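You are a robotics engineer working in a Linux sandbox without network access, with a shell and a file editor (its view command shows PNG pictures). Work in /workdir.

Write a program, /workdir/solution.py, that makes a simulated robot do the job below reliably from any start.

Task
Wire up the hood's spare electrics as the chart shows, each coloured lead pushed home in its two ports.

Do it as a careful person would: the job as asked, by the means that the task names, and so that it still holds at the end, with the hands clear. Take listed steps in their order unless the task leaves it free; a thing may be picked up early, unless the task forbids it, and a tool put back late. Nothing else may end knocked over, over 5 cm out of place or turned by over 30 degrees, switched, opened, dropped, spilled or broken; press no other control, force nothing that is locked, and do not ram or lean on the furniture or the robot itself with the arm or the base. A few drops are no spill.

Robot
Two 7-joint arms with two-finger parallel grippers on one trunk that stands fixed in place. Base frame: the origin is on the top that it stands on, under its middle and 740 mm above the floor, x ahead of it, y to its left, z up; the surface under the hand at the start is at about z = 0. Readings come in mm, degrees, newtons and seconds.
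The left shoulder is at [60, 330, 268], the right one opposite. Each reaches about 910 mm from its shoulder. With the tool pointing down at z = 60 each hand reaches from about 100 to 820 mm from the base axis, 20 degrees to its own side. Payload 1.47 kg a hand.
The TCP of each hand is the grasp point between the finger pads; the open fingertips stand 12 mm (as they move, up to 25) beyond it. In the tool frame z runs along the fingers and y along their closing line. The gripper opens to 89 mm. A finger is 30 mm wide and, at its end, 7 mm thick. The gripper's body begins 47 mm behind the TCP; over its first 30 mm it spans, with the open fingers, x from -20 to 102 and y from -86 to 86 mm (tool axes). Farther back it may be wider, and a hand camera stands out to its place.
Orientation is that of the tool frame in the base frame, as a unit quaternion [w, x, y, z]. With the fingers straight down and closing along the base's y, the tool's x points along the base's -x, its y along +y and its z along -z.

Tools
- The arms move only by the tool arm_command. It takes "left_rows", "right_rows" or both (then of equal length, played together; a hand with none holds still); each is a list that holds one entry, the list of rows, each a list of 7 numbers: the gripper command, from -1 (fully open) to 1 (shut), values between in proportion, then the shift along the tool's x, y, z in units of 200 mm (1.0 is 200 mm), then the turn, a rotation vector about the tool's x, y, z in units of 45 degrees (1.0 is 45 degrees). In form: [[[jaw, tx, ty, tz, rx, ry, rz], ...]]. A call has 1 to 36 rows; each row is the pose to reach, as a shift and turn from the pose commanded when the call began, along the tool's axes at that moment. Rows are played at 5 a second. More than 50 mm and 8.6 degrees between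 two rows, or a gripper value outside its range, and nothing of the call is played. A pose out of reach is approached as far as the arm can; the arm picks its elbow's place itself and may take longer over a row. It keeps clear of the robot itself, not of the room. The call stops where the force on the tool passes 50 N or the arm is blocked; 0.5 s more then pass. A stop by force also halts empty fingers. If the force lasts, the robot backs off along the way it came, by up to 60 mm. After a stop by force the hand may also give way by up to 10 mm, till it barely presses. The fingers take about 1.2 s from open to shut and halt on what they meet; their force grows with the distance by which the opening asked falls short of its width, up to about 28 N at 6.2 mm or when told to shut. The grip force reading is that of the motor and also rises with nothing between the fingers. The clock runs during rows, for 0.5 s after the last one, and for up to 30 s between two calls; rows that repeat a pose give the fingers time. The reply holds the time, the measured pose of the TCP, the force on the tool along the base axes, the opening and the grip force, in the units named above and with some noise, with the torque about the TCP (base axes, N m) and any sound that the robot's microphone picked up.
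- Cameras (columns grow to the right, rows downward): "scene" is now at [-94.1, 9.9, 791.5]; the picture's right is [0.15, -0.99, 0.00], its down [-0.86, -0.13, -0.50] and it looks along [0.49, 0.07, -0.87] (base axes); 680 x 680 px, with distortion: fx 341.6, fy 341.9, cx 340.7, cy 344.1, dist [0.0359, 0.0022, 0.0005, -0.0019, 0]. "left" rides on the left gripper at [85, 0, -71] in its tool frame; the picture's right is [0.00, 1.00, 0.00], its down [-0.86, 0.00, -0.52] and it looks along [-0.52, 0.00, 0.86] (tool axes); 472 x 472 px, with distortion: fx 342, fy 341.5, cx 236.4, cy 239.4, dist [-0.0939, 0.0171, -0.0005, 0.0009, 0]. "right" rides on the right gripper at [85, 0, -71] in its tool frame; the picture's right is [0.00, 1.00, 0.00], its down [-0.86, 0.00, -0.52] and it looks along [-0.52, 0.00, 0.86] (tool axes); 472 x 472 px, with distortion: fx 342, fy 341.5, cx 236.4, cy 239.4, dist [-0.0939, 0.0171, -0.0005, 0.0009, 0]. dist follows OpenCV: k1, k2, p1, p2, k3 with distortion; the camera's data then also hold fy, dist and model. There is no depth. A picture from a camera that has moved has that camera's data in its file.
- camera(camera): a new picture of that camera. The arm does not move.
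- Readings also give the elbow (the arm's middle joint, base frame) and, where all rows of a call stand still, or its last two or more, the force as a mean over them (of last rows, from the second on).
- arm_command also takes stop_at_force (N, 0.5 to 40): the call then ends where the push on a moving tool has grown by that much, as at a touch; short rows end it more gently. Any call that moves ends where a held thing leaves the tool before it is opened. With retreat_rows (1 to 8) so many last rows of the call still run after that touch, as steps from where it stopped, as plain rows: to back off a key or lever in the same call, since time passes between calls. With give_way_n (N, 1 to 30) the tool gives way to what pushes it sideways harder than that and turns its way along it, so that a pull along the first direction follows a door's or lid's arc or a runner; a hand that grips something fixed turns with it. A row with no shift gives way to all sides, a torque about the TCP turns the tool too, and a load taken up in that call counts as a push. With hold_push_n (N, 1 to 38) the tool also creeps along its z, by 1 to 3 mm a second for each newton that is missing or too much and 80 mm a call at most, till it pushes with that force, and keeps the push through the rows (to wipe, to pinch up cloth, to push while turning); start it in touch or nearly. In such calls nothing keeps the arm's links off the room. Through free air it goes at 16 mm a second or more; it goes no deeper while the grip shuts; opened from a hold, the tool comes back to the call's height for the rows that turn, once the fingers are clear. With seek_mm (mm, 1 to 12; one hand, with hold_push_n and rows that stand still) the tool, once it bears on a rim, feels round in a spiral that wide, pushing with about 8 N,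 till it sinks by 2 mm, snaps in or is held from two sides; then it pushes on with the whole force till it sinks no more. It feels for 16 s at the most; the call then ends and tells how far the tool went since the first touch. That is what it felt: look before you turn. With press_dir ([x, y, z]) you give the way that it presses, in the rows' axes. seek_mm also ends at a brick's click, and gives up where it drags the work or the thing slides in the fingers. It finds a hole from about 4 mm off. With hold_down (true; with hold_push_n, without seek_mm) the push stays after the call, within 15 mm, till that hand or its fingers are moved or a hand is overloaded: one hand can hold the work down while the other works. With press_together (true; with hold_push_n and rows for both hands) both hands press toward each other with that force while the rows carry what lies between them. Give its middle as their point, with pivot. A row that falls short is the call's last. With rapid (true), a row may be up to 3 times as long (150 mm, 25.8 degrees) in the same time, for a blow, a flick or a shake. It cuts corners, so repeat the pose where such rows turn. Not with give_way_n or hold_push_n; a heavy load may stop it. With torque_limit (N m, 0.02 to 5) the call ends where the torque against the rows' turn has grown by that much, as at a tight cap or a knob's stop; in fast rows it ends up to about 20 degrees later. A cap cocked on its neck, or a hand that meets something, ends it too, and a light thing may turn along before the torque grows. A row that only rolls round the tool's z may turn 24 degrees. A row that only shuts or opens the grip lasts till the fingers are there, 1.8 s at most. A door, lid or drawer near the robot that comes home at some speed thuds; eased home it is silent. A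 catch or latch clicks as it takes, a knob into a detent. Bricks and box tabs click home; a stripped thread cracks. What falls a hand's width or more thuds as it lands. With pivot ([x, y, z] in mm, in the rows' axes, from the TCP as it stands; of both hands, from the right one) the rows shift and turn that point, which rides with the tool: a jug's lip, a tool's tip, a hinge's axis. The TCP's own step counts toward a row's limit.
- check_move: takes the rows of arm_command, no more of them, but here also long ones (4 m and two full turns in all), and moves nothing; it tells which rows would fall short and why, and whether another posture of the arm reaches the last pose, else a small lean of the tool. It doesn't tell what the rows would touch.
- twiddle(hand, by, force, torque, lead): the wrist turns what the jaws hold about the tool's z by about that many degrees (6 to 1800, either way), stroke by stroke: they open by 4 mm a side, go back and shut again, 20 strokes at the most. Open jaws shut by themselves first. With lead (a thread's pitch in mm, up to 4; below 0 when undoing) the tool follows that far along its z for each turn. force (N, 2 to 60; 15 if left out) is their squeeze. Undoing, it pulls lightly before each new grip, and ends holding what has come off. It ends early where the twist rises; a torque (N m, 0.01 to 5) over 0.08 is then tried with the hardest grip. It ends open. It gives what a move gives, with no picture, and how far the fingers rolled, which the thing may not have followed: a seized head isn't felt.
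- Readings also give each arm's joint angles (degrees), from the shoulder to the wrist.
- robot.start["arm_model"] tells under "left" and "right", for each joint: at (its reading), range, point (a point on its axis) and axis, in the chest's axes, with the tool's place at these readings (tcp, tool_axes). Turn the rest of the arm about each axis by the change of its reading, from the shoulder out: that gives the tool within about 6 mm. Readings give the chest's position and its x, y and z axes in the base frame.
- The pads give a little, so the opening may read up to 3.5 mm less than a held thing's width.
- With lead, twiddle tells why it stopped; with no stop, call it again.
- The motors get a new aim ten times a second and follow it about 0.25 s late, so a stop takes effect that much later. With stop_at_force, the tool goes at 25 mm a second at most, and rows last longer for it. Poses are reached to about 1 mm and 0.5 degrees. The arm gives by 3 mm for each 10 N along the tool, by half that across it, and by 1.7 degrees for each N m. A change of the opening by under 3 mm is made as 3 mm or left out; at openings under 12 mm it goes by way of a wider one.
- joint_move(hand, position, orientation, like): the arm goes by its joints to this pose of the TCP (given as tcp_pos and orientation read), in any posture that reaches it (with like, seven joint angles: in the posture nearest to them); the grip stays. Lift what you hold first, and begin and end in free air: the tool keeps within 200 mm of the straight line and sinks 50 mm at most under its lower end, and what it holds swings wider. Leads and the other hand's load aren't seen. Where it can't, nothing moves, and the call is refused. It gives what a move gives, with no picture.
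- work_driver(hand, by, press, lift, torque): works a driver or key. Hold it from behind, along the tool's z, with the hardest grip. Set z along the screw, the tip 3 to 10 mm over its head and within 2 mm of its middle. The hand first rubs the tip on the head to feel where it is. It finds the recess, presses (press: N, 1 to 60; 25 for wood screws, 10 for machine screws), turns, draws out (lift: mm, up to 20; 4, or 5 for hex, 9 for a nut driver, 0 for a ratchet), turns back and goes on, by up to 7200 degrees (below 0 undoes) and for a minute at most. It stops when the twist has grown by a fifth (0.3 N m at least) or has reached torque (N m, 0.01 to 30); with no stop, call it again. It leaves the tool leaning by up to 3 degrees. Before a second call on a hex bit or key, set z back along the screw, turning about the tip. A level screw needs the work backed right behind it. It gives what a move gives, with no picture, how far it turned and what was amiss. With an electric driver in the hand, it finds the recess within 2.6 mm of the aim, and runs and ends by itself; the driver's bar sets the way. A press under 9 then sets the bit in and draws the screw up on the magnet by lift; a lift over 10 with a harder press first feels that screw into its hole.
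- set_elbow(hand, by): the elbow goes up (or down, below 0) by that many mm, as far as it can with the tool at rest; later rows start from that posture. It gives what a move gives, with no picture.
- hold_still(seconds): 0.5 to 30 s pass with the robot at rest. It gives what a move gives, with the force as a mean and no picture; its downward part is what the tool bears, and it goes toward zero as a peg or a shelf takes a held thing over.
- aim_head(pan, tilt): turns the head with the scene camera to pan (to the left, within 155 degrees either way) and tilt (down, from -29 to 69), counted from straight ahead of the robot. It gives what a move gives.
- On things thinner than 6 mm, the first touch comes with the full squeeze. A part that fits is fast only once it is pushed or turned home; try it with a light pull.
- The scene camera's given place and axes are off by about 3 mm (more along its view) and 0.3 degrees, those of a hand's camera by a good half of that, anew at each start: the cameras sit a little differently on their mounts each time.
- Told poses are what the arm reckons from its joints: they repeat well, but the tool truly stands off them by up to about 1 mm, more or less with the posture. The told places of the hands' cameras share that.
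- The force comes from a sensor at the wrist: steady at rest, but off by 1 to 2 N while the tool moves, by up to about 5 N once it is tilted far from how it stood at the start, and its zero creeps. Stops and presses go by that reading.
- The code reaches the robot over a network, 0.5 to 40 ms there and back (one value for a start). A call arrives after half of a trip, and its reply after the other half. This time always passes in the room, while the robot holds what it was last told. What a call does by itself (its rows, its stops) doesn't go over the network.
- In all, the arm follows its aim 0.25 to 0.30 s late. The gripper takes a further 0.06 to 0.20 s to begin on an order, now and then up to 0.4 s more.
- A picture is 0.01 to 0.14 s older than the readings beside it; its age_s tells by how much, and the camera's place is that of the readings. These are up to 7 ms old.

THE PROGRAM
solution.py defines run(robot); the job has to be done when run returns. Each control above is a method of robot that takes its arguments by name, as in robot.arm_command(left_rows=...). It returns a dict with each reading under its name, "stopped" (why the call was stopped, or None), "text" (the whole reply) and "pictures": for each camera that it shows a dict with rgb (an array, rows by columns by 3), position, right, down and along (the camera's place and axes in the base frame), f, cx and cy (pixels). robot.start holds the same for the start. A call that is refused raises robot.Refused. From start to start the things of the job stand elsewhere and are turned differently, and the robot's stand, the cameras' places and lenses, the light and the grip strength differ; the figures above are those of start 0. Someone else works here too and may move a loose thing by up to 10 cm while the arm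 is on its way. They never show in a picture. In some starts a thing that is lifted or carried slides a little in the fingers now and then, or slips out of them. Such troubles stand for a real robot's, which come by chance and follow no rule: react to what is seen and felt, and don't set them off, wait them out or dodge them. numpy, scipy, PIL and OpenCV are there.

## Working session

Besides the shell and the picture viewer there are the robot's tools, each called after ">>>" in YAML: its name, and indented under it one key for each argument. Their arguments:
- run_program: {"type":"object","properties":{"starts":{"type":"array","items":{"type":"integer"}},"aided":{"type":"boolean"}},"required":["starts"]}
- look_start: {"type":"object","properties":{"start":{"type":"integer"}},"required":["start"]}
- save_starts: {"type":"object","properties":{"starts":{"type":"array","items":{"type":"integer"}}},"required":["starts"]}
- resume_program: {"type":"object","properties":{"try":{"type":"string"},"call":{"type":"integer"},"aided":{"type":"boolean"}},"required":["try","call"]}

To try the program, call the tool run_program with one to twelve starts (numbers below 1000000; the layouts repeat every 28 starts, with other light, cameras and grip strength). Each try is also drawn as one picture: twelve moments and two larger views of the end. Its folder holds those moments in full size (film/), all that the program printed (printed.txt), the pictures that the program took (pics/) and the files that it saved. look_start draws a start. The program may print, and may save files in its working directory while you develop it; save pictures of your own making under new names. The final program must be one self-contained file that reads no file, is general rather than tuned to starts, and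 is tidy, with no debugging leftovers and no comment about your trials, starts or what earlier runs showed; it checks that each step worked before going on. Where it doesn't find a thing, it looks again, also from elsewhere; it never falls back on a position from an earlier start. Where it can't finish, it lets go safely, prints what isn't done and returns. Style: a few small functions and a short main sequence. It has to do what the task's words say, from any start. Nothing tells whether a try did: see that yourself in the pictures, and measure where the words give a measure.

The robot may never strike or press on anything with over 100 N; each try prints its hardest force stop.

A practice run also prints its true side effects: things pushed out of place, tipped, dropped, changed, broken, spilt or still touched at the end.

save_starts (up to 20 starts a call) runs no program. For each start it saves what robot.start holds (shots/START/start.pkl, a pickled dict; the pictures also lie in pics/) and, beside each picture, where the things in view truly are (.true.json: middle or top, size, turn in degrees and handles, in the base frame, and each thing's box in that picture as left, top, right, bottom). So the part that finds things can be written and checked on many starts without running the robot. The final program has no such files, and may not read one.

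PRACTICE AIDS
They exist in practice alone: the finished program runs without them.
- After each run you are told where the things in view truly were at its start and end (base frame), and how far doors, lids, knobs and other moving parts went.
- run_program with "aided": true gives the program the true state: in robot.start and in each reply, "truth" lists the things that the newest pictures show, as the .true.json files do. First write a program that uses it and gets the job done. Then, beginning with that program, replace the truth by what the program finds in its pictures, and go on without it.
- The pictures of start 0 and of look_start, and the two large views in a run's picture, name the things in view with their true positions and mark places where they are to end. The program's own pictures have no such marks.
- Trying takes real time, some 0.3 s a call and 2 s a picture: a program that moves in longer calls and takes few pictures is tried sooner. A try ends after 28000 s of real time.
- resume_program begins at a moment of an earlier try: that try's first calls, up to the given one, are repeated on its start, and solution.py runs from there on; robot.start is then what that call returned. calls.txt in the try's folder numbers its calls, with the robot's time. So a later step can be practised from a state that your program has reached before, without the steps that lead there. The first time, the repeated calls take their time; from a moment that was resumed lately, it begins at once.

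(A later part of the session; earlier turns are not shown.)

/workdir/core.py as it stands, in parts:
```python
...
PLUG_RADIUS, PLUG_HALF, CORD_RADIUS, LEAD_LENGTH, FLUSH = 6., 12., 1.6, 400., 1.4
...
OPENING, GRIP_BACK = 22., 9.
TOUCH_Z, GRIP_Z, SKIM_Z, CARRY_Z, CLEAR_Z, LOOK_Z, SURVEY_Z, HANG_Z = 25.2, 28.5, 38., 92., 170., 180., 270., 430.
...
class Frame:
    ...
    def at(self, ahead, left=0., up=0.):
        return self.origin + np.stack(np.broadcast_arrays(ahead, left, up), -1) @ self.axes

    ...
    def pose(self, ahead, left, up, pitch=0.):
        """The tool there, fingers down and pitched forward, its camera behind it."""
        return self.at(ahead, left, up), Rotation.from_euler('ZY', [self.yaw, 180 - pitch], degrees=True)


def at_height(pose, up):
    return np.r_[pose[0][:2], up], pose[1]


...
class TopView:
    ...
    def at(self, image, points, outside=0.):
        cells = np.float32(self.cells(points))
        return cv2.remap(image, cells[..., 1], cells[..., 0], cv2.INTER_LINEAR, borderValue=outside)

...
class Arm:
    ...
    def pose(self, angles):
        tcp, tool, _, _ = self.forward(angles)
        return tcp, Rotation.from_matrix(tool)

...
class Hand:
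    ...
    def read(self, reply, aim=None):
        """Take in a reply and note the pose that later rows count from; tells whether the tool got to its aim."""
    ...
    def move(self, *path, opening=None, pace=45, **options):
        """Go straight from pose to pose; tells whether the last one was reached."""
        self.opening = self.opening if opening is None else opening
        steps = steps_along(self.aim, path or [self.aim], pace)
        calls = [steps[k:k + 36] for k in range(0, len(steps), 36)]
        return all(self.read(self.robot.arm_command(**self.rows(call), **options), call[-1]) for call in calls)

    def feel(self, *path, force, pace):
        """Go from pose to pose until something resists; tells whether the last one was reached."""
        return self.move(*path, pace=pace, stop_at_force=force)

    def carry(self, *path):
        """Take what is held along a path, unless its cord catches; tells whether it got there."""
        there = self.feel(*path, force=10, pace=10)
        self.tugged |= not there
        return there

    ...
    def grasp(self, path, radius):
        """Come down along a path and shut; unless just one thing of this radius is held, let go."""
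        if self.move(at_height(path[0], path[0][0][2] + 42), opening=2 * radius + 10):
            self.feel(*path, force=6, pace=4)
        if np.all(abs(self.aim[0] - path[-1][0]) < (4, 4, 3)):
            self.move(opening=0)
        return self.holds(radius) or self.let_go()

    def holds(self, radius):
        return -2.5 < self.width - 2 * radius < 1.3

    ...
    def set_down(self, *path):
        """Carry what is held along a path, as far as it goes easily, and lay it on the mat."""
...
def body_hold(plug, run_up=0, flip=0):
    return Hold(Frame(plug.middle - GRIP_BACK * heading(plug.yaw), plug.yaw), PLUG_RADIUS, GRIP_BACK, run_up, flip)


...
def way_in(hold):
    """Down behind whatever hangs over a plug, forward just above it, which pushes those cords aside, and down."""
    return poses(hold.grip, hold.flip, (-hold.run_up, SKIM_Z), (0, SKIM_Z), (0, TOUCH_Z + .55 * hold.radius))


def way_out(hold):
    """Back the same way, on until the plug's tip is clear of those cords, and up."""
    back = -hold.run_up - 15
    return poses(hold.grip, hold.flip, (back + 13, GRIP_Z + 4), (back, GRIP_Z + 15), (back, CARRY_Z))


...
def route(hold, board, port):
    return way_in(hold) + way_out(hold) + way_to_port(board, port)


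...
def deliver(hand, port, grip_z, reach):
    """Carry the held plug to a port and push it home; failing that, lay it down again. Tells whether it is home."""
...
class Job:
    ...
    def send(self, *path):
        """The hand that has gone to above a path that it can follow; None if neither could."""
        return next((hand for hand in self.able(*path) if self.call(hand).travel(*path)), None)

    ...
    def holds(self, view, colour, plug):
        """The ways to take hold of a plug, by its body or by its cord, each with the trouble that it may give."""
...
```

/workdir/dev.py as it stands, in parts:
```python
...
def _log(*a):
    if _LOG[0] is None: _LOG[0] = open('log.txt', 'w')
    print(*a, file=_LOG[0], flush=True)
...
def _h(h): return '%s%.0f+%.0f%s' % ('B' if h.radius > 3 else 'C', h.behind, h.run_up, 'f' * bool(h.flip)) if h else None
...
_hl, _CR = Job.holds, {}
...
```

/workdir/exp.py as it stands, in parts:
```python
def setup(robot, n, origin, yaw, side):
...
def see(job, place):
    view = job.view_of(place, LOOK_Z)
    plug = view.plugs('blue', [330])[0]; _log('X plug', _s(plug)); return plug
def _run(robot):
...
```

```bash
cd /workdir && sed -n 420,800p core.py
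```

```text
                    free *= (angles + change > self.low) & (angles + change < self.high)
                angles = np.clip(angles + change / max(1, 3 * abs(change).max()), self.low, self.high)
            else:
                return None
            postures.append(angles)
        return postures

    def postures(self, pose):
        """Upright postures for a pose: the wrist straight or folded over, and wound either way."""
        azimuth = self.azimuth(pose[0])
        for twist, bend in ((0, 50), (168, -50), (-168, -50)):
            _, tool, _, axes = self.forward(np.radians([azimuth, 10, 0, 120, twist, bend, 0]))
            roll = wrap((bearing(pose[1].apply((0, 1, 0))) - bearing(tool[:, 1])) * np.sign(axes[6, 2]))
            for winding in (roll - 360, roll, roll + 360):
                if abs(winding) < 210:
                    seed = np.radians([azimuth, 10, 0, 120, twist, bend, np.clip(winding, -170, 170)])
                    yield from self.follow(seed, [pose], (1, 1, .4, 1, .3, 1, 1)) or []

    def strain(self, postures, board):
        """How awkward postures are: above 1, the arm comes too near the wall, the chart, the robot or a joint's end."""
        tcp, tool, places, _ = map(np.array, zip(*map(self.forward, postures)))
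        elbow = places[:, 3]
        parts = np.array([*np.linspace(elbow, places[:, 5], 4), places[:, 6], tcp, tcp + tool @ (70, 0, -70)])
        radii = np.array([105, 90, 75, 65, 55, 30, 40])[:, None]
        ahead, left, up = np.moveaxis(board.local(parts), -1, 0)
        pole, other, own = (norm((parts - self.base * side)[..., :2], axis=-1) for side in (0, (1, -1, 1), 1))
        gaps = [np.array([np.maximum(110 + .36 * up - ahead, abs(left) - 300), pole - 25, other - 80]) - radii,
                left + BENCH - np.array([110, 115, 120, 125, 90, 60, 60])[:, None],
                left[0] + BENCH - np.interp(up[0], (490, 525), (140, 110)),
                own[-2:] - 112, np.where(ahead[-2] > 5, up[-2] - 150, 60),
                ((171, 167) - np.degrees(np.abs(postures)[:, [3, 6]])) * (6, 3), (np.degrees(postures)[:, 5] + 89) * 8]
        sideways = np.cross(UP, tcp - self.base)
        swing = abs(np.sum((elbow - self.base) * sideways, -1)) / norm(sideways, axis=-1)
        return max(1 - min(map(np.min, gaps)) / 60, swing.max() / 290)


def folded(posture):
    return abs(posture[4]) > np.pi / 2


def with_wrist(posture, azimuth, shoulder, elbow, bend):
    """An upright posture whose wrist is folded and wound as in another."""
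    twist, bend = (168 * np.sign(posture[4]), -bend) if folded(posture) else (0, bend)
    return np.r_[np.radians([azimuth, shoulder, 0, elbow, twist, bend]), np.clip(posture[6], -2.5, 2.5)]


class Hand:
    """One arm with its gripper and camera, working at a board."""

    def __init__(self, robot, side, board):
        self.robot, self.side, self.board, self.opening = robot, side, board, OPENING
        self.sign, self.seated, self.tugged = 1 if side == 'left' else -1, 0, False
        self.arm = Arm(robot.start['arm_model'][side], robot.start['chest position'])
        self.read(robot.start)
        self.camera_error = camera_error(robot.start['pictures'][side], *self.pose, self.width)

    def read(self, reply, aim=None):
        """Take in a reply and note the pose that later rows count from; tells whether the tool got to its aim."""
        position, orientation, angles, force, self.width = (reply[f'{self.side}_{name}'] for name in (
            'tcp_pos', 'orientation', 'joint angles', 'wrist_force', 'gripper_width'))
        self.angles, self.heard = np.radians(angles), reply['text'].partition('heard:')[2].partition('\n')[0]
        self.seated += self.heard.count('snap') - self.heard.count('pop')
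        self.pose = np.array(position), Rotation.from_quat(np.roll(orientation, -1))
        off = norm(self.pose[0] - aim[0]) if aim else np.inf
        there = off < 16 and not reply['stopped'] and 'commanded pose' not in reply['text']
        self.aim = aim if there and (off < 2 or norm(force) > 6) else self.pose
        return there

    def rows(self, poses):
        origin, back = self.aim[0], self.aim[1].inv()
        return {self.side + '_rows': [[np.r_[1 - self.opening / 44.7, back.apply(p - origin) / 200,
                                             (back * r).as_rotvec(degrees=True) / 45].tolist() for p, r in poses]]}

    def move(self, *path, opening=None, pace=45, **options):
        """Go straight from pose to pose; tells whether the last one was reached."""
        self.opening = self.opening if opening is None else opening
        steps = steps_along(self.aim, path or [self.aim], pace)
        calls = [steps[k:k + 36] for k in range(0, len(steps), 36)]
        return all(self.read(self.robot.arm_command(**self.rows(call), **options), call[-1]) for call in calls)

    def feel(self, *path, force, pace):
        """Go from pose to pose until something resists; tells whether the last one was reached."""
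        return self.move(*path, pace=pace, stop_at_force=force)

    def carry(self, *path):
        """Take what is held along a path, unless its cord catches; tells whether it got there."""
        there = self.feel(*path, force=10, pace=10)
        self.tugged |= not there
        return there

    def seek(self, reach):
        """Feel round for a hole ahead, this far to each side, and push into it."""
        self.move(self.pose)
        self.read(self.robot.arm_command(**self.rows([self.aim]), hold_push_n=26, seek_mm=reach, press_dir=[-1, 0, 0]))

    def rise(self):
        if self.aim[0][2] < CLEAR_Z - 10:
            self.move(raised(self.aim))

    def way_to(self, posture):
        """The postures on the way to one. A wrist swings wide as it is rewound, so it does that in the open."""
        if np.all(abs(posture - self.angles)[[4, 6]] < (1.5, 3.5)):
            return [posture]
        azimuth = self.arm.azimuth(self.board.at(-130, 180 * self.sign))
        return [with_wrist(q, azimuth, *((-7, 117, 72) if folded(q) else (-38, 141, 77)))
                for q in (self.angles, posture)] + [posture]

    def plan(self, *path):
        """The ways to postures from which the arm can go down a path and up again, the easiest first."""
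        choices, top = [], raised(path[0])
        for posture in self.arm.postures(top):
            way, along = self.way_to(posture), self.arm.follow(posture, steps_along(top, [*path, raised(path[-1])], 45))
            if along:
                between = np.linspace([self.angles, *way[:-1]], way, 7)[1:].reshape(-1, 7)[1:]
                strains = self.arm.strain(along, self.board), self.arm.strain(between, self.board)
                choices += [(strains[0] + .2 * len(way), way)] * int(max(strains) < 1)
        return [way for _, way in sorted(choices, key=first)]

    def go(self, way):
        """Go by the joints from posture to posture; tells whether the last one was reached."""
        for posture in way:
            pose = self.arm.pose(posture)
            try:
                reply = self.robot.joint_move(hand=self.side, position=pose[0].tolist(), like=np.degrees(posture).tolist(),
                                              orientation=np.roll(pose[1].as_quat(), 1).tolist())
            except self.robot.Refused:
                return False
            if not self.read(reply, pose):
                return False
        return True

    def travel(self, *path):
        """Go through free air to above a path's first pose, in a posture that suits the whole path."""
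        self.rise()
        return any(self.go(way) and 'fall short' not in self.robot.check_move(**self.rows(path))['text']
                   for rank in range(3) for way in self.plan(*path)[rank:rank + 1])

    def park(self):
        """Draw the hand in, high over its base, where the other arm can pass under it."""
        self.rise()
        self.go([with_wrist(self.angles, 0, -45, 98, 88)])

    def picture(self, pose):
        """Settle at a pose near by and take a picture."""
        self.move(pose)
        pic = dict(self.robot.camera(camera=self.side)['pictures'][self.side])
        pic['position'] = pic['position'] + self.camera_error @ camera_axes(pic)
        return pic

    def grasp(self, path, radius):
        """Come down along a path and shut; unless just one thing of this radius is held, let go."""
        if self.move(at_height(path[0], path[0][0][2] + 42), opening=2 * radius + 10):
            self.feel(*path, force=6, pace=4)
        if np.all(abs(self.aim[0] - path[-1][0]) < (4, 4, 3)):
            self.move(opening=0)
        return self.holds(radius) or self.let_go()

    def holds(self, radius):
        return -2.5 < self.width - 2 * radius < 1.3

    def let_go(self):
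        """Ease off, open the fingers, draw back from the board's face and rise."""
        back = np.clip(self.board.local(self.pose[0])[0] + 30, 0, 12)
        self.move(self.pose)
        self.move(opening=OPENING)
        if back:
            self.move((self.aim[0] - back * self.board.axes[0], self.aim[1]), pace=6)
        self.move(at_height(self.aim, max(self.aim[0][2], CARRY_Z + 15)), pace=20)
        self.rise()

    def set_down(self, *path):
        """Carry what is held along a path, as far as it goes easily, and lay it on the mat."""
        if 1 < self.width < 16 and path:
            self.carry(*path)
        if 1 < self.width < 16:
            self.feel(at_height(self.aim, GRIP_Z + 1), force=6, pace=4)
        self.let_go()


# ---------------------------------------------------------------- handling one plug

def body_hold(plug, run_up=0, flip=0):
    return Hold(Frame(plug.middle - GRIP_BACK * heading(plug.yaw), plug.yaw), PLUG_RADIUS, GRIP_BACK, run_up, flip)


def poses(frame, flip, *stations):
    """The tool at stations (ahead, up) on a frame's axis."""
    return tuple(Frame(frame.at(ahead), frame.yaw + flip).pose(0, 0, up) for ahead, up in stations)


def way_in(hold):
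    """Down behind whatever hangs over a plug, forward just above it, which pushes those cords aside, and down."""
    return poses(hold.grip, hold.flip, (-hold.run_up, SKIM_Z), (0, SKIM_Z), (0, TOUCH_Z + .55 * hold.radius))


def way_out(hold):
    """Back the same way, on until the plug's tip is clear of those cords, and up."""
    back = -hold.run_up - 15
    return poses(hold.grip, hold.flip, (back + 13, GRIP_Z + 4), (back, GRIP_Z + 15), (back, CARRY_Z))


def hoist(place, up, flip=0):
    """With one end of a lead: so high that the other end hangs free over a place, and down till that touches."""
    over = Frame(place.at(40), place.yaw + flip)
    return tuple(over.pose(0, 0, z, 0 if flip else 25) for z in (up, min(up, HANG_Z)))


def way_to_lay(hold, near, far, up):
    """Up and down again, so that a lead's far plug comes to lie at one place and then its near plug at another."""
    return *way_out(hold), *hoist(far, up, hold.flip), *poses(near, hold.flip, (-min(hold.behind, 40), SKIM_Z + 8))


def port_pose(board, port, gap, grip_z=GRIP_Z):
    """The tool, holding a plug taken at this height a gap short of home. Beside an arm's base it leans away."""
    middle, facing = board.pose(-gap - PLUG_HALF - GRIP_BACK, port, PORT_Z)
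    bases = board.local(ARM_BASES) - (0, port, 0)
    angle = np.interp(norm(bases, axis=1), (115, 190), (20, 0)) @ np.sign(bases[:, 1])
    lean = Rotation.from_rotvec(angle * board.axes[0], degrees=True)
    return middle + lean.apply(UP) * (grip_z - PLUG_RADIUS), lean * facing


def way_to_port(board, port, grip_z=GRIP_Z):
    """Over the finished cords, down before a port, up to it, and as far in as a push may go."""
    return at_height(port_pose(board, port, 34), CARRY_Z + 28), *(port_pose(board, port, gap, grip_z) for gap in (26, 20, -7))


def route(hold, board, port):
    return way_in(hold) + way_out(hold) + way_to_port(board, port)


def pick_up(hand, hold):
    """Take a plug, press it flat on the mat and lift it; gives the height at which it was taken, or None."""
    if hand.grasp(way_in(hold), PLUG_RADIUS):
        hand.feel(at_height(hand.aim, TOUCH_Z - 6), force=13, pace=1.5)
        grip_z = min(hand.pose[0][2], GRIP_Z + .5)
        if hand.carry(*way_out(hold)) and hand.holds(PLUG_RADIUS):
            return grip_z
        hand.set_down()


def take_at_port(hand, port, gap):
    """Take hold of the plug in a port: from above or, as when a cord lies across it, from behind."""
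    return any(hand.grasp([port_pose(hand.board, port, gap + back, GRIP_Z - 2) for back in way], PLUG_RADIUS)
               for way in ((0,), (26, 0)))


def press_again(hand, port, gap):
    """Take hold of a plug that stands a gap out of its port and push it in; tells whether there was one."""
    if take_at_port(hand, port, gap + 1):
        hand.feel(port_pose(hand.board, port, -12, GRIP_Z - 2), force=26, pace=2)
        return True
    return False


def push_home(hand, port, grip_z, reach):
    """Push the held plug into a port, feeling this far for the hole if need be; tells whether it snapped in."""
    hand.feel(port_pose(hand.board, port, 4, grip_z), force=9, pace=2)
    for _ in range(2):
        if hand.holds(PLUG_RADIUS) and hand.board.local(hand.pose[0])[0] > -21 - GRIP_BACK:
            hand.feel(port_pose(hand.board, port, -10, grip_z), force=26, pace=2)
        if hand.holds(PLUG_RADIUS) and 'snap' not in hand.heard:
            hand.seek(reach)
        if 'snap' in hand.heard:
            return True
    return False


def deliver(hand, port, grip_z, reach):
    """Carry the held plug to a port and push it home; failing that, lay it down again. Tells whether it is home."""
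    origin, approach = hand.aim, way_to_port(hand.board, port, grip_z)[:-1]
    if hand.carry(*approach) and hand.holds(PLUG_RADIUS):
        snapped = push_home(hand, port, grip_z, reach)
        if not snapped and hand.board.local(hand.pose[0])[0] > -10 - GRIP_BACK:
            hand.let_go()
            snapped = press_again(hand, port, 3) and 'snap' in hand.heard
        if snapped:
            hand.let_go()
            return True
        if hand.width < 16:
            hand.move(approach[1], pace=8)
    hand.set_down(at_height(hand.aim, CARRY_Z + 28), at_height(origin, CARRY_Z))
    return False


# ---------------------------------------------------------------- the job

def find_board(robot):
    pic = robot.start['pictures']['scene']
    for pan, tilt in ((0, 55), (30, 55), (-30, 55), (None, None)):
        board, score = match_board(pic)
        if score > .4:
            return board
        if pan is None:
            raise Stuck('the board of units was not found')
        robot.aim_head(pan=pan, tilt=tilt)
        pic = robot.camera(camera='scene')['pictures']['scene']


def cover(board, ports, plugs):
    """How badly a lead's cord, once it hangs between its ports, will lie over these plugs."""
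    depth = 55 + np.sqrt(max((LEAD_LENGTH / 2 - 54) ** 2 - (np.ptp(ports) / 2) ** 2, 0))
    cord = board.at(*np.linspace([(-45, port) for port in ports], (-depth, np.mean(ports)), 20).T)
    return sum(np.exp(-(norm(cord - plug.middle, axis=-1).min() / 28) ** 2)
               * np.interp(board.local(plug.middle)[0], (-110, -60), (1, 3)) for plug in plugs)


class Job:
    """The two hands at the bench, the ports that they have filled and the loose plugs that they have seen."""

    def __init__(self, robot):
        self.board = find_board(robot)
        self.hands = [Hand(robot, side, self.board) for side in ('left', 'right')]
        self.busy, self.chart, self.tried = None, {}, []
        self.filled, self.sightings = {colour: [] for colour in TONES}, {colour: [] for colour in TONES}

    def call(self, hand):
        """Give the bench to one hand."""
        if hand is not self.busy:
            self.hands[hand.sign > 0].park()
            self.busy = hand
        return hand

    def able(self, *path):
        """The hands that can go along a path, the better placed one first."""
        def distance(hand):
            return max(norm(position - hand.arm.base) for position, _ in path) - 150 * (hand is self.busy)
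        return (hand for hand in sorted(self.hands, key=distance) if hand.plan(*path))

    def send(self, *path):
        """The hand that has gone to above a path that it can follow; None if neither could."""
        return next((hand for hand in self.able(*path) if self.call(hand).travel(*path)), None)

    def read_chart(self):
        for ahead, left in ((-90, 0), (-70, 50), (-120, -30)):
            pose = self.board.pose(ahead, left, 380, 42)
            self.chart = self.send(pose) and match_chart(self.busy.picture(pose), self.board)
            if self.chart:
                return
        raise Stuck('the chart could not be read')

    def measure_ports(self, hand, turn):
        """Correct a hand's frame of the board on the ports of its side, as its own camera sees them."""
        pics = []
        for left in (60, 270 if turn else 130, 170, -40, 110):
            pose = self.board.pose(-75, left * hand.sign, 125, 25)
            if self.call(hand).travel(pose):
                pics.append(hand.picture(pose))
                board, share = match_ports(self.board, pics, turn) if len(pics) > 1 else (None, 0)
                if share > .6:
                    hand.board = board
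                    return board
        raise Stuck('the ports were not found')

    def view_of(self, place, up, height=PLUG_RADIUS):
        """The view from straight above a place, or from as near to that as a hand gets; None if none does."""
        ahead, left, _ = self.board.local(place)
        for inward, turn in product((0, 70, 140), (0, 50, -50, 100, -100)):
            eye = Frame(self.board.at(min(ahead, -25), left - inward * np.sign(left)), self.board.yaw + turn)
            pose = eye.pose(62, 0, up, -16)
            if self.send(pose):
                return TopView(self.busy.picture(pose), self.busy.board, height)

    def look(self, place, up):
        """Look down on a place, and note the loose plugs there."""
        view = self.view_of(place, up)
        for colour in self.undone() if view else ():
            now = view.plugs(colour, self.chart[colour])
            earlier = [p for p in self.sightings[colour] if all(norm(p.middle - q.middle) > 15 for q in now)
                       and not view.shows(Frame(*p[:2]).at(*np.mgrid[-30:31:30, -30:31:30]))]
            self.sightings[colour] = now + earlier
        return view

    def loose(self, colour, need=SURE):
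        return [plug for plug in self.sightings[colour] if plug.score > need]

    def order(self, colours):
        """The order of work in which the finished cords come to lie over the fewest loose plugs."""
        covers = {(a, b): cover(self.board, self.chart[a], self.loose(b)) for a, b in permutations(colours, 2)}
        return min(permutations(colours), key=lambda order: sum(map(covers.get, combinations(order, 2))))

    def times(self, point):
```

```bash
cd /workdir && sed -n 800,1100p core.py; cat dev.py
```

```text
    def times(self, point):
        """How often the fingers have been at a point in vain."""
        return sum(norm((point - other)[:2]) < 12 for other in self.tried)

    def choices(self, colour, plugs):
        """Some plugs, the handiest first, each with a port: near by, and not across the lead's other loose plug."""
        def effort(choice):
            plug, port = choice
            left, *mates = [self.board.local(p.middle)[1] for p in [plug] + self.loose(colour)]
            across = len(ports) > 1 and any((port - mate) * np.sign(left - mate) < 30 for mate in mates if mate != left)
            return abs(port - left) + 300 * across - 500 * plug.score + 150 * self.times(plug.middle)

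        ports = [port for port in self.chart[colour] if port not in self.filled[colour]]
        return sorted((min(product([plug], ports), key=effort) for plug in plugs), key=effort)

    def confirm(self, colour, need):
        """A close view of the handiest plug seen so far, from the side if it is hidden, and the plugs about it."""
        for _ in range(3):
            for plug, _ in self.choices(colour, self.loose(colour, need))[:1]:
                self.sightings[colour] = [p for p in self.sightings[colour] if p is not plug]
                for aside in (0, 100, -100):
                    view = self.look(plug.middle - 20 * heading(plug.yaw) + aside * self.board.axes[1], LOOK_Z)
                    seen = [p for p in view.plugs(colour, self.chart[colour]) if p.score > need] if view else []
                    near = [p for p in seen if norm(p.middle - plug.middle) < 70]
                    if near:
                        return view, near
                    if seen:
                        break

    def find(self, colour, need):
        """As confirm, with a search of the bench if no plug turns up where one was last seen."""
        side = np.sign(np.mean(self.chart[colour]))
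        for spot in None, (-110, 200), (-270, 200), (-110, 30), (-110, 370), (-270, -30), (-270, 430), (-110, -200):
            if spot:
                self.look(self.board.at(spot[0], side * (spot[1] + 80 * (need < SURE))), SURVEY_Z)
            found = self.confirm(colour, need)
            if found:
                return found

    def blocked(self, hold):
        """Whether the units, the plugs in them or the wall leave no room for the hand."""
        fingers = hold.grip.at(*np.mgrid[-18 - hold.run_up:19:9, -22:23:11].reshape(2, -1))
        ahead, left, _ = self.board.local(fingers).T
        body = self.board.local(Frame(hold.grip.origin, hold.grip.yaw + hold.flip).at(*OUTLINE.T))
        return (any(np.any((ahead > -42) & (abs(left - port) < 8)) for ports in self.filled.values() for port in ports)
                or np.any((body[:, 0] > -6) & (abs(body[:, 1] - 17) < 440)) or np.any(body[:, 1] < -BENCH))

    def holds(self, view, colour, plug):
        """The ways to take hold of a plug, by its body or by its cord, each with the trouble that it may give."""
        def trouble(hold):
            repeats = self.times(hold.grip.at(hold.behind)) + self.times(hold.grip.at(-hold.run_up))
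            return view.crowding(hold, *obstacles) + .8 * hold.run_up + .05 * hold.flip + 20 * repeats

        cord = view.cord(colour, plug)
        obstacles = view.obstacles(colour, plug, cord, [name for name in TONES if self.filled[name]])
        holds = [body_hold(plug, run_up) for run_up in (0, 24)]
        holds += [Hold(grip, CORD_RADIUS, 24 + 5 * k) for k, grip in enumerate(cord)][4::2]
        holds += [hold._replace(flip=180) for hold in holds if not hold.run_up]
        return sorted(((trouble(hold), hold) for hold in holds if not self.blocked(hold)), key=first)

    def open_places(self, colour):
        """Places behind the finished cords, each with the trouble that the robot and other plugs near it may give."""
        crowd = [(hand.arm.base, 290) for hand in self.hands] + [(np.zeros(3), 230)] + [(p, 60) for p in self.tried]
        crowd += [(plug.middle, 90) for other in TONES if other != colour for plug in self.loose(other)]
        return [(sum(max(room - norm((point - other)[:2]), 0) for other, room in crowd), point)
                for point in self.board.at(*np.mgrid[-250:-219:30, -330:331:30].reshape(2, -1))]

    def take(self, view, colour, plug, port, limit):
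        """Try to take a plug by its body and push it home, if that gives little enough trouble."""
        holds = [hold for trouble, hold in self.holds(view, colour, plug)
                 if trouble < limit and hold.radius == PLUG_RADIUS and not hold.flip]
        for hold in holds[:2]:
            hand = self.send(*route(hold, self.board, port))
            if hand:
                grip_z = pick_up(hand, hold)
                if grip_z and deliver(hand, port, grip_z, min(5 + len(self.tried), 10)):
                    self.filled[colour].append(port)
                    self.sightings[colour] = [p for p in self.sightings[colour] if norm(p.middle - plug.middle) > 9]
                else:
                    self.tried += [plug.middle, hold.grip.at(-hold.run_up)]
                return True
        return False

    def lay_out(self, colour, plug, limit):
        """Try to lift a loose lead clear of the others, by a plug or its cord, and lay it down in the open."""
        def effort(pair):
            (trouble, near), (more, far) = pair
            return trouble + more + abs(norm(near - far) - 170) / 2 + norm(near - plug.middle) / 5

        pairs = sorted(permutations(self.open_places(colour), 2), key=effort)[:60:6]
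        view = self.view_of(plug.middle - 85 * heading(plug.yaw), LOOK_Z + 30)
        holds = sorted(self.holds(view, colour, plug), key=lambda h: h[0] + .1 * h[1].behind) if view else []
        holds = (hold for trouble, hold in holds if trouble < limit and any(self.able(*way_in(hold), *way_out(hold))))
        for up, hold, pair, turn in product((HANG_Z + 30, 230), islice(holds, 4), pairs, (0, 40, -40)):
            places = [Frame(point, self.board.yaw + turn) for _, point in pair]
            hand = self.send(*way_in(hold), *way_to_lay(hold, *places, up))
            if hand:
                if hand.grasp(way_in(hold), hold.radius):
                    hand.set_down(*way_to_lay(hold, *places, up))
                    self.sightings[colour] = [Plug(place.origin, place.yaw, 1) for place in places]
                self.tried += [plug.middle, hold.grip.at(-hold.run_up)]
                return True
        return False

    def lifts(self, colour, port):
        """Ways from a port to one of the lead's ports, high over an open place; as a last resort, the direct way."""
        def effort(choice):
            (trouble, point), goal = choice
            twisted = (self.board.local(point)[1] - goal) * (np.mean(self.chart[colour]) - goal) < 0
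            return trouble + abs(norm(point - self.board.at(-55, goal)) - 250) / 2 + 40 * twisted

        def onward(choice):
            (_, point), goal = choice
            landed = Plug(point, bearing(point - self.board.at(-55, goal)), 1)
            return any(self.able(*route(body_hold(landed), self.board, both - goal)))

        up, both = raised(port_pose(self.board, port, 49)), sum(self.chart[colour])
        choices = sorted(product(self.open_places(colour), self.chart[colour]), key=effort)
        for ((_, point), goal) in islice(filter(onward, choices), 20):
            for more, turn in product((100, 50, 10), (-30 * np.sign(port), 0)):
                yield (up, *hoist(Frame(point, self.board.yaw + turn), HANG_Z + more)), point, goal
        yield (up,), self.board.at(-150, port), both - port

    def draw_out(self, colour):
        """Unplug a lead's one end, lift the whole lead clear, let its other end down in the open and plug in again."""
        port, = self.filled[colour]
        for lift, point, goal in self.lifts(colour, port):
            hand = self.send(port_pose(self.board, port, -1), *lift, *way_to_port(self.board, goal))
            if hand:
                if not take_at_port(hand, port, -1):
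                    return False
                if hand.feel(port_pose(hand.board, port, 28, GRIP_Z - 2), force=38, pace=2) and hand.holds(PLUG_RADIUS):
                    goal = goal if hand.carry(*lift) else port
                    self.filled[colour] = [goal] * deliver(hand, goal, GRIP_Z - 2, 8)
                else:
                    hand.let_go()
                    self.filled[colour] = [port] * press_again(hand, port, 2)
                    hand.let_go()
                self.sightings[colour] = [Plug(point, self.board.yaw, 1)]
                self.tried.append(point + 20 * self.board.axes[0])
                return True
        return False

    def advance(self, colour, attempt):
        """Take the most promising next step with a lead; tells whether there was one."""
        found = self.find(colour, SURE)
        if not found and self.check(set(self.chart[colour]) - set(self.filled[colour])):
            return True
        if not found and (attempt > 1 or not self.filled[colour]):
            found = self.find(colour, DOUBTFUL)
        view, plugs = found or (None, [])
        choices = self.choices(colour, plugs)
        for limit in np.array([40, 100, 180, 300]) + 15 * attempt:
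            if any(self.take(view, colour, plug, port, limit) for plug, port in choices):
                return True
            if self.draw_out(colour) if self.filled[colour] else any(self.lay_out(colour, plug, limit) for plug, _ in choices):
                return True
        return False

    def plug_in(self, colour):
        """Fill one more of a colour's ports; tells whether that was done."""
        self.tried, count = [], len(self.filled[colour])
        for attempt in range(8):
            if not self.advance(colour, attempt) or len(self.filled[colour]) > count:
                break
        return len(self.filled[colour]) > count

    def wire(self):
        """Fill the empty ports, first on the left and then on the right."""
        for side in (1, -1):
            colours = [colour for colour in self.undone() if np.mean(self.chart[colour]) * side > 0]
            for left in (110, 340) if colours else ():
                self.look(self.board.at(-120, side * left), SURVEY_Z)
            for colour in self.order(colours):
                while colour in self.undone() and self.plug_in(colour):
                    pass

    def owner(self, port):
        return next(colour for colour, ports in self.chart.items() if port in ports)

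    def gaps(self, ports):
        """How much farther than its neighbours each port's plug stands out; infinite where none is seen."""
        gaps = {}
        for group in np.split(PORTS[::-1], 4):
            if any(port in ports for port in group):
                view = self.view_of(self.board.at(-25, group.mean()), LOOK_Z, PORT_Z)
                seen = np.array([view.gap(self.owner(port), port) if view else np.inf for port in group])
                gaps.update(zip(group, seen - np.clip(np.median(seen), -3, 1)))
        return {port: gaps[port] for port in ports}

    def press(self, port, gap):
        """Push on the plug in a port; one that has never snapped in is laid down. Tells whether it is home."""
        hand = self.send(port_pose(self.board, port, 10), port_pose(self.board, port, -7))
        known = port in self.filled[self.owner(port)]
        if not hand or not press_again(hand, port, max(gap, 0) if gap < np.inf else 0):
            return known and gap < FLUSH
        if known or 'snap' in hand.heard:
            hand.let_go()
            return True
        hand.move(port_pose(hand.board, port, 26), pace=4)
        hand.set_down(port_pose(hand.board, port, 130, CARRY_Z - 36))
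        return False

    def check(self, ports):
        """Press on each plug that stands out or may have been pulled loose; tells whether there was one."""
        pressed = False
        for port, gap in sorted(self.gaps(ports).items(), key=lambda item: -item[1]):
            filled = self.filled[self.owner(port)]
            popped = sum(hand.seated for hand in self.hands) < sum(map(len, self.filled.values()))
            doubt = gap > FLUSH or popped or any(hand.tugged for hand in self.hands)
            if doubt if port in filled else gap < np.inf:
                home, pressed = self.press(port, gap), True
                filled[:] = [other for other in filled if other != port] + [port] * int(home)
        return pressed

    def undone(self):
        return [colour for colour, ports in self.filled.items() if len(ports) < 2]


def run(robot):
    job = None
    try:
        job = Job(robot)
        job.read_chart()
        job.board = job.measure_ports(job.hands[0], turn=2)
        job.measure_ports(job.hands[1], turn=0)
        for _ in range(3):
            job.wire()
            job.check(PORTS)
            if not job.undone():
                break
            for hand in job.hands:
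                hand.tugged = False
    except (Stuck, robot.Refused) as trouble:
        print(f'Stopped: {trouble}')
    if job and job.busy:
        job.busy.move(opening=OPENING)
        job.busy.park()
    undone = job.undone() if job else list(TONES)
    print('Not wired: ' + ', '.join(undone) if undone else 'All leads are wired and checked.')


# ================================================================ development logging (not in the final file)
import pickle as _pickle, time as _time, traceback as _tb, re as _re
_LOG, _N, _T0, _ROBOT = [None], [0, 0], _time.time(), [None]
def _log(*a):
    if _LOG[0] is None: _LOG[0] = open('log.txt', 'w')
    print(*a, file=_LOG[0], flush=True)
def _s(x, B=None):
    B = B or _B[0]
    if isinstance(x, Plug): return 'Plug(%.0f,%.0f y%.0f s%.2f)' % (*B.local(x.middle)[:2], wrap(x.yaw - B.yaw), x.score)
    if isinstance(x, Frame): return 'F(%.0f,%.0f y%.0f)' % (*B.local(x.origin)[:2], wrap(x.yaw - B.yaw))
    if isinstance(x, TopView): return 'view%d' % x.number
    if isinstance(x, Hand): return x.side
    if isinstance(x, Job): return ''
    if isinstance(x, (tuple, list)): return '(' + ' '.join(map(_s, x)) + ')'
    if isinstance(x, (float, np.floating)): return '%.2f' % x
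    if isinstance(x, Rotation): return 'y%.0f' % wrap(bearing(-x.as_matrix()[:, 0]) - B.yaw)
    if isinstance(x, np.ndarray): return str((B.local(x) if x.shape == (3,) else x).round(1).tolist())
    if isinstance(x, dict) and 'rgb' in x: return 'pic'
    return str(x)
_B = [Frame((0, 0), 0)]
class _Robot:
    def __init__(s, r): s._r = r; s.start = r.start; s.Refused = r.Refused
    def __getattr__(s, name):
        def call(**k):
            _N[0] += 1
            try: r = getattr(s._r, name)(**k)
            except s.Refused as e:
                _log('   #%d %s REFUSED %s' % (_N[0], name, e)); raise
            side = k.get('hand') or ('left' if 'left_rows' in k else 'right' if 'right_rows' in k else None)
            if name == 'check_move' and 'fall short' in r['text']: _log('CHECK#%d' % _N[0]); _log('   # check', r['text'][:300])
            if 'heard: pop' in r.get('text', ''): _log('pop')
            if 'left the tool' in r.get('text', ''): _log('LOST#%d' % _N[0])
            if 'leant' in r.get('text', ''): _log('LEANT#%d' % _N[0])
            if side and side + '_tcp_pos' in r:
                extra = [l[:150] for l in r['text'].split('\n') if not l.startswith(('left_', 'right_', 'chest', 'head', 'clock', 'stops so far', 'left joints allow', 'right joints allow'))]
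                R = Rotation.from_quat(np.roll(r[side + '_orientation'], -1))
                _log('   #%d t%.0f %s %s%s %s %s w%.1f F%s j%s el%.0f %s' % (_N[0], r['clock'], side[0].upper(), name[:5], len(k[side + '_rows'][0]) if side + '_rows' in k else '', _s(np.array(r[side + '_tcp_pos'])), _s(R), r[side + '_gripper_width'],
                     np.round(_B[0].axes @ r[side + '_wrist_force']).astype(int).tolist(), np.round(np.array(r[side + '_joint angles'])[1:]).astype(int).tolist(), _B[0].local(np.array(r[side + '_elbow']))[1], ' | '.join(extra)))
            return r
        return call
def _trace(owner, name, quiet=False):
    f = owner[name] if isinstance(owner, dict) else getattr(owner, name)
    def g(*a, **k):
        if not quiet: _log('>', name, *map(_s, a))
        try: r = f(*a, **k)
        except Stuck as e:
            _log('<', name, 'STUCK', e); raise
        _log('<', name, *(map(_s, a) if quiet else ()), '=', _s(r))
        return r
    if isinstance(owner, dict): owner[name] = g
    else: setattr(owner, name, g)
_tv = TopView.__init__
def _tv2(self, pic, board, *a):
    _N[1] += 1; self.number = _N[1]
    _pickle.dump((dict(pic, rgb=cv2.imencode('.png', pic['rgb'])[1]), board.origin, board.yaw, a), open('view%03d.pkl' % _N[1], 'wb'))
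    _tv(self, pic, board, *a)
TopView.__init__ = _tv2
_fb = find_board
def find_board(robot):
    b = _fb(robot); _log('board', b.origin.round(1), round(b.yaw, 2)); _B[0] = b; return b
_mp = match_ports
def match_ports(board, pics, turn):
    b, s = _mp(board, pics, turn); _log('ports', b.origin.round(1), round(b.yaw, 2), round(s, 2)); _B[0] = b if turn else _B[0]; return b, s
def _h(h): return '%s%.0f+%.0f%s' % ('B' if h.radius > 3 else 'C', h.behind, h.run_up, 'f' * bool(h.flip)) if h else None
for _n in ('plug_in',): _trace(Job, _n)
_ck = Job.check
def _ck2(self, ports):
    _log('> check' if len(ports) > 5 else 'OWNPORT'); return _ck(self, ports)
Job.check = _ck2
for _n in ('order',): _trace(Job, _n, True)
for _n in ('park',): _trace(Hand, _n, True)
_pa = press_again
def press_again(hand, port, gap):
    r = _pa(hand, port, gap); _log('press%.0f%s' % (port, '-' if not r else '+SNAP' if 'snap' in hand.heard else '+')); return r
_ph = push_home
def push_home(hand, port, grip_z, reach):
    n, z = _N[0], hand.pose[0][2]; r = _ph(hand, port, grip_z, reach)
    _log('   # pushed grip_z %.1f dz %.1f calls %d end %s' % (grip_z, hand.pose[0][2] - z, _N[0] - n, _s(hand.pose[0], hand.board)))
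    _log('push%.0f%s%s' % (port, '+' if r else '-', '' if _N[0] - n < 3 else 's' if r and _N[0] - n < 5 else '(seek#%d)' % _N[0])); return r
_gr = Hand.grasp
def _gr2(self, path, radius):
    n = _N[0]; r = _gr(self, path, radius)
    _log('%sgrasp%s' % (self.side[0], '+' if r else '-#%d' % (n + 2))); return r
Hand.grasp = _gr2
_fe = Hand.feel
def _fe2(self, *path, force, pace):
    r = _fe(self, *path, force=force, pace=pace)
    if not r and force in (10, 38): _log('STOP%d#%d' % (force, _N[0]))
    return r
Hand.feel = _fe2
_fd = Job.find
def _fd2(self, colour, need):
    r = _fd(self, colour, need); _log('find v%d %s' % (r[0].number, _s(r[1])) if r else 'NOTFOUND'); return r
Job.find = _fd2
_hl, _CR = Job.holds, {}
def _hl2(self, view, colour, plug):
    r = _hl(self, view, colour, plug)
    _CR.clear(); _CR.update({_h(h): t for t, h in r}); _log('   # holds v%d' % view.number, ' '.join('%s:%.0f' % x for x in _CR.items() if 'f' not in x[0])); return r
Job.holds = _hl2
_pu = pick_up
def pick_up(hand, hold):
    if _CR[_h(hold)] > 15: _log('%s:%.0f' % (_h(hold), _CR[_h(hold)]))
    return _pu(hand, hold)
_wp, _LAST = way_to_lay, [None]
def way_to_lay(hold, near, far, up):
    _LAST[0] = hold, near, far, int(up); return _wp(hold, near, far, up)
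_sh = Job.lay_out
def _sh2(self, colour, plug, limit):
    _log('LAY%d#%d' % (limit, _N[0])); t = _time.time(); r = _sh(self, colour, plug, limit)
    _log('v%d %s:%.0f->%s' % (_N[1], _h(_LAST[0][0]), _CR.get(_h(_LAST[0][0]), -1), _s(_LAST[0][1:])) if r else 'v%d none' % _N[1]); _log('   # took %.0f' % (_time.time() - t)); return r
Job.lay_out = _sh2
_do = Job.draw_out
def _do2(self, colour):
    if not self.filled[colour]: return _do(self, colour)
    _log('DRAW#%d' % _N[0]); r = _do(self, colour); _log('->' + _s(self.sightings[colour]) if r else 'none'); return r
Job.draw_out = _do2
_gp = TopView.gap
def _gp2(self, colour, port):
    g = _gp(self, colour, port); _log('%s' % g); return g
TopView.gap = _gp2
_mv = Hand.move
def _mv2(self, *path, **k):
    guess = self.arm.follow(self.angles, steps_along(self.aim, path or [self.aim], 45))
    r = _mv(self, *path, **k)
    if r and guess:
        e = norm(self.arm.forward(guess[-1])[2][3] - self.arm.forward(self.angles)[2][3])
        if e > 70: _log('ELBOW#%d off %.0f' % (_N[0], e))
    return r
Hand.move = _mv2
_run = run
def run(robot):
    try: _run(_Robot(robot))
    except Exception:
        _log(_tb.format_exc()); print(_tb.format_exc()[-600:])
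    _log('real %.0f s' % (_time.time() - _T0))
```

```bash
cd /workdir && cat lv.py && cat t19.py && python t19.py 2>&1 | tail -25 && cat exp.py && cat build.sh
```

```text
from core import *
from view import save
import pickle, glob, sys
def lv(f):
    pic,o,y,a=pickle.load(open(f,'rb')); pic['rgb']=cv2.imdecode(pic['rgb'],1); V=TopView(pic,Frame(o,y),*a); V.pic=pic; return V
PAL=np.array([(0,200,0),(150,0,220),(130,70,20),(255,140,200),(0,60,255),(255,0,0),(255,255,255),(255,230,0),(0,0,0),(255,130,0)],np.float32)
def draw(V,k=1.5,marks=(),both=True,title=''):
    out=[]; sh=np.dstack(list(V.leads.values())); F=[(c,p) for c in TONES for p in V.plugs(c)]
    for j,im in enumerate((np.clip(V.rgb*(120/np.median(V.rgb[V.known])),0,255).astype(np.uint8),(sh@PAL+((1-sh.sum(-1))*V.known)[...,None]*(110,125,120)).astype(np.uint8))[:1+both]):
        im=cv2.resize(np.ascontiguousarray(im[::-1,::-1]),None,fx=k,fy=k,interpolation=cv2.INTER_CUBIC)
        def px(p):
            c=V.board.local(p)[...,:2]-V.corner
            return np.round(((np.array(V.known.shape)-1-c)[...,::-1]+.5)*k-.5).astype(np.int32)
        for n,p in F*(j==both):
            P=Frame(*p[:2]).at(*np.array([(-12,8),(12,8),(26,0),(12,-8),(-12,-8)]).T)
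            cv2.polylines(im,[px(P)],True,(0,255,255)); cv2.putText(im,'%s%.2f'%(n[:3],p.score),tuple(px(p.middle-25*heading(p.yaw)).tolist()),0,.35,(0,255,255))
        for m in marks: cv2.polylines(im,[px(np.array(m))],False,(255,0,255))
        cv2.putText(im,title,(3,14),0,.5,(255,255,0))
        out.append(im)
    return out
def grid(ims,n):
    h=max(i.shape[0] for i in ims); w=max(i.shape[1] for i in ims); ims=[np.pad(i,((0,h-i.shape[0]),(0,w-i.shape[1]),(0,0))) for i in ims]
    ims+=[ims[0]*0]*(-len(ims)%n); return np.vstack([np.hstack(ims[k:k+n]) for k in range(0,len(ims),n)])
if __name__=='__main__':
    # python lv.py both|raw run:n,n run:n
    ims=[]
    for a in sys.argv[2:]:
        r,ns=a.split(':'); d=glob.glob(f'runs/{r}')[0] if '_' in r else sorted(glob.glob(f'runs/*_start{r}'))[-1]
        for n in ns.split(','):
            V=lv(f'{d}/view{int(n):03d}.pkl'); ims+=draw(V,min(1.5,620/V.known.shape[1]),both=sys.argv[1]=='both',title=f'{r}:{n}')
    save('a',grid(ims,2 if sys.argv[1]=='both' and len(ims)<9 else 3 if sys.argv[1]=='raw' else 2))
import re,glob,collections,sys
import numpy as np
rows=[]
for f in sorted(glob.glob('runs/019_start*/log.txt')+glob.glob('runs/02*_start*/log.txt')):
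    L=open(f).read().split('\n'); hoisted=set(); col=None
    for i,l in enumerate(L):
        if l.startswith('> plug_in'): col=l.split()[-1]
        if re.match('LAY|DRAW',l): hoisted.add(col)
        m=re.match(r'   # pushed grip_z ([\d.]+) dz (\S+) calls (\d+)',l)
        if m:
            n=int(m[3]); first=L[i-n:i]
            back='\n'.join(L[max(0,i-n-8):i])
            ported='pop' in back
            res=re.match(r'push(-?\d+)([-+])',L[i+1])
            rows.append((f.split('/')[1][-3:],col,col in hoisted,ported,float(m[1]),float(m[2]),n,res[2]))
T=collections.defaultdict(list)
for r in rows:
    if not r[3]: T[r[2],round(r[4]*2)/2].append('fail' if r[7]=='-' else 'direct' if r[6]<3 else 'seek')
for k in sorted(T): print(k,dict(collections.Counter(T[k])))
print([(r[0],r[1][:3],int(r[2]),r[4],r[5]) for r in rows if r[7]=='-'])
print('seek dz',[(int(r[2]),r[5]) for r in rows if r[7]=='+' and r[6]>2])
(False, 27.5) {'direct': 3, 'seek': 1}
(False, 28.0) {'direct': 98, 'seek': 30}
(False, 28.5) {'direct': 153, 'seek': 51}
(False, 29.0) {'direct': 27, 'seek': 10}
(True, 25.0) {'fail': 1}
(True, 26.0) {'fail': 3}
(True, 26.5) {'fail': 2}
(True, 27.0) {'fail': 6}
(True, 27.5) {'seek': 2, 'direct': 2, 'fail': 3}
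(True, 28.0) {'direct': 22, 'fail': 9, 'seek': 10}
(True, 28.5) {'direct': 41, 'fail': 17, 'seek': 21}
(True, 29.0) {'direct': 6, 'fail': 4, 'seek': 3}
[('148', 'red', 1, 28.3, 11.9), ('152', 'gre', 1, 28.2, -0.2), ('154', 'red', 1, 27.9, 12.3), ('154', 'red', 1, 28.1, 11.7), ('154', 'red', 1, 28.8, 12.4), ('154', 'red', 1, 29.0, 12.3), ('161', 'blu', 1, 28.4, -1.1), ('161', 'bro', 1, 28.4, 5.0), ('161', 'ora', 1, 28.2, 12.8), ('176', 'bro', 1, 29.0, 9.9), ('176', 'yel', 1, 29.0, 12.4), ('176', 'yel', 1, 28.5, 12.9), ('176', 'yel', 1, 26.7, 8.9), ('176', 'yel', 1, 27.1, 2.7), ('176', 'yel', 1, 28.6, 13.0), ('176', 'yel', 1, 28.1, 11.5), ('176', 'yel', 1, 28.4, 12.9), ('176', 'yel', 1, 28.1, 12.3), ('176', 'yel', 1, 25.8, 5.4), ('176', 'yel', 1, 28.6, 12.8), ('176', 'yel', 1, 28.6, 7.9), ('176', 'yel', 1, 27.3, 12.2), ('176', 'yel', 1, 26.1, 13.9), ('176', 'yel', 1, 27.6, 3.9), ('176', 'yel', 1, 27.2, 15.2), ('176', 'yel', 1, 26.9, 3.5), ('176', 'yel', 1, 28.1, 12.5), ('176', 'yel', 1, 28.4, 12.5), ('176', 'yel', 1, 26.1, 11.4), ('176', 'yel', 1, 26.8, 13.6), ('176', 'yel', 1, 26.7, 12.7), ('176', 'yel', 1, 27.4, 15.3), ('176', 'yel', 1, 27.1, 16.3), ('179', 'blu', 1, 28.6, 11.6), ('179', 'blu', 1, 28.4, 13.3), ('179', 'blu', 1, 28.4, 9.2), ('179', 'blu', 1, 28.1, 12.1), ('179', 'blu', 1, 27.1, 10.5), ('179', 'blu', 1, 28.5, 9.8), ('179', 'blu', 1, 28.5, 12.1), ('180', 'bla', 1, 28.4, -0.6), ('183', 'bla', 1, 28.1, 7.3), ('184', 'pin', 1, 28.5, -1.7), ('184', 'pur', 1, 28.3, 0.8), ('188', 'blu', 1, 26.5, -2.4), ('195', 'pur', 1, 24.9, -4.8)]
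seek dz [(0, -0.4), (0, 1.8), (1, -0.2), (0, 1.0), (0, 0.7), (0, 4.8), (0, 2.1), (0, 1.0), (0, 1.7), (0, 2.7), (1, 1.0), (1, -0.8), (0, -0.7), (0, -1.9), (0, 0.3), (0, 2.2), (1, 1.6), (0, -0.3), (0, 1.7), (0, 1.4), (1, 0.5), (0, 0.4), (0, 1.3), (0, 3.5), (0, 1.5), (0, 1.4), (1, -0.7), (1, 0.2), (0, 1.8), (1, 1.5), (0, -1.1), (0, 0.0), (0, -1.3), (0, -0.4), (0, -0.2), (1, -0.8), (1, -0.1), (0, -0.5), (0, 0.1), (1, -1.0), (1, 2.5), (0, 1.2), (0, 0.7), (1, 1.6), (0, 1.9), (1, 0.8), (0, 0.3), (1, 0.9), (0, -1.0), (0, 1.6), (1, 0.3), (1, 0.5), (0, -0.2), (0, 1.0), (0, 1.5), (0, 1.7), (0, 1.1), (0, 0.7), (0, 1.1), (0, 1.2), (0, 0.7), (0, 1.5), (0, 2.1), (0, 0.7), (0, 1.4), (0, 0.9), (0, 1.1), (1, 1.2), (0, 3.3), (0, 0.9), (0, 1.4), (1, 1.3), (0, 0.8), (0, -1.6), (1, 2.0), (1, -1.2), (1, -0.8), (1, -2.3), (0, 1.6), (1, 1.4), (1, -1.5), (1, 0.3), (1, 0.1), (0, 1.3), (1, 2.6), (0, -1.8), (0, 1.1), (1, 0.6), (0, -0.1), (0, 0.7), (1, 0.6), (0, 0.8), (0, 2.1), (0, 1.4), (1, 1.3), (0, -1.5), (1, 0.4), (0, -2.7), (0, 0.6), (0, 0.8), (0, -0.7), (1, -0.1), (1, 0.5), (0, 0.2), (1, 1.5), (0, 1.1), (0, 1.6), (0, 0.4), (0, 0.7), (1, -0.4), (0, -0.6), (0, -0.1), (1, -1.5), (0, -1.9), (1, 0.9), (1, -0.9), (1, 0.5), (0, 1.3), (0, 0.2), (0, 0.3), (0, 0.2), (0, -0.9), (0, -2.9), (1, -0.3), (0, -0.6), (1, -1.4), (0, -2.4), (0, 1.8), (0, 1.9), (0, 0.8), (1, 1.2), (1, 0.9), (1, 1.0), (0, 1.5), (1, -6.2), (1, 0.1), (1, -2.4), (0, 1.0), (0, 2.9), (0, 1.5), (1, 0.9)]

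def setup(robot, n, origin, yaw, side):
    real = robot.start
    robot.start = _pickle.load(open('/workdir/shots/%d/start.pkl' % n, 'rb'))
    globals()['find_board'] = lambda r: Frame(origin, yaw)
    _B[0] = Frame(origin, yaw)
    job = Job(robot)
    job.chart = dict(blue=[330,135],brown=[360,105],pink=[205,75],green=[300,45],purple=[235,15],orange=[-15,-235],white=[-45,-205],black=[-75,-295],red=[-105,-265],yellow=[-135,-325])
    r = robot.hold_still(seconds=.5)
    for h in job.hands: h.read(r)
    job.busy = job.hands[side]
    return job
_K = [0]
def side_view(job, plug, name):
    hand = job.busy
    for turn in (90, -90):
        pose = Frame(plug.middle, plug.yaw + turn).pose(-75, 0, 75, 25)
        if hand.travel(pose):
            pic = hand.picture(pose)
            z, a = np.mgrid[45:-10:-.2, -80:40:.2]
            cv2.imwrite('side_%s.png' % name, sample(pic, pic['rgb'], Frame(*plug[:2]).at(a, 0, z), 0)[..., ::-1]); hand.rise()
            return
def held(hand, name):
    cv2.imwrite('held_%s.png' % name, hand.picture(hand.aim)['rgb'][..., ::-1])
def see(job, place):
    view = job.view_of(place, LOOK_Z)
    plug = view.plugs('blue', [330])[0]; _log('X plug', _s(plug)); return plug
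def _run(robot):
    job = setup(robot, 179, (464.5, 9.4), .05, 0); hand = job.busy
    plug = see(job, job.board.at(-212, 95)); side_view(job, plug, '0')
    # press with shut fingers
    F = Frame(*plug[:2])
    hand.travel(*poses(F, 0, (-9, 30)))
    hand.move(*poses(F, 0, (-9, 60)), opening=0)
    hand.feel(*poses(F, 0, (-9, 30)), force=10, pace=3)
    hand.move(*poses(F, 0, (-9, 60)), pace=8); hand.move(opening=OPENING); hand.rise()
    plug = see(job, plug.middle); side_view(job, plug, '1')
    # high grip, hard press
    F = Frame(*plug[:2])
    hand.travel(*poses(F, 0, (-9, 30)))
    if hand.grasp(poses(F, 0, (-9, 38), (-9, 32.5)), PLUG_RADIUS):
        held(hand, '0')
        for force in (13, 25, 36):
            hand.feel(at_height(hand.aim, 12), force=force, pace=1.5); _log('X force', force, hand.pose[0][2]); hand.move(hand.pose); held(hand, str(force))
        hand.let_go()
    plug = see(job, plug.middle); side_view(job, plug, '2')
cat /workdir/core.py /workdir/dev.py > /workdir/solution.py
```

```bash
cd /workdir && python - <<'EOF'
import re
s=open('core.py').read()
old=s[s.index('def pick_up(hand, hold):'):s.index('def take_at_port')]
new='''def press_flat(hand, force):
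    """Press what is held on the mat; tells how far the hand sank."""
    height = hand.pose[0][2]
    hand.feel(at_height(hand.aim, TOUCH_Z - 12), force=force, pace=1.5)
    return height - hand.pose[0][2]


def pick_up(hand, hold):
    """Take a plug, press it flat on the mat and lift it; gives the height at which it was taken, or None."""
    if hand.grasp(way_in(hold), PLUG_RADIUS):
        if press_flat(hand, 24) > 1.5:  # Its cord props it up on its tip, so it takes a higher grip to lay it flat.
            hand.move(hand.pose, opening=OPENING)
            hand.move(at_height(hand.aim, GRIP_Z + 4.5))
            hand.move(opening=0)
            press_flat(hand, 36)
        grip_z = min(hand.pose[0][2], GRIP_Z + 2)
        if hand.carry(*way_out(hold)) and hand.holds(PLUG_RADIUS):
            return grip_z
        hand.set_down()


'''
s=s.replace(old,new)
open('core.py','w').write(s)
e=open('exp.py').read()
e=e[:e.index('def _run(robot):')]+'''def _run(robot):
    job = setup(robot, 179, (464.5, 9.4), .05, 0); hand = job.busy
    job.filled['blue'] = [330]
    plug = see(job, job.board.at(-212, 95))
    hold = body_hold(plug); _CR[_h(hold)] = 0
    hand = job.send(*route(hold, job.board, 135))
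    z = pick_up(hand, hold); _log('X grip_z', z)
    _log('X', z and deliver(hand, 135, z, 5))
'''
open('exp.py','w').write(e)
EOF
cat core.py dev.py exp.py > solution.py
```

```text
(no output)
```

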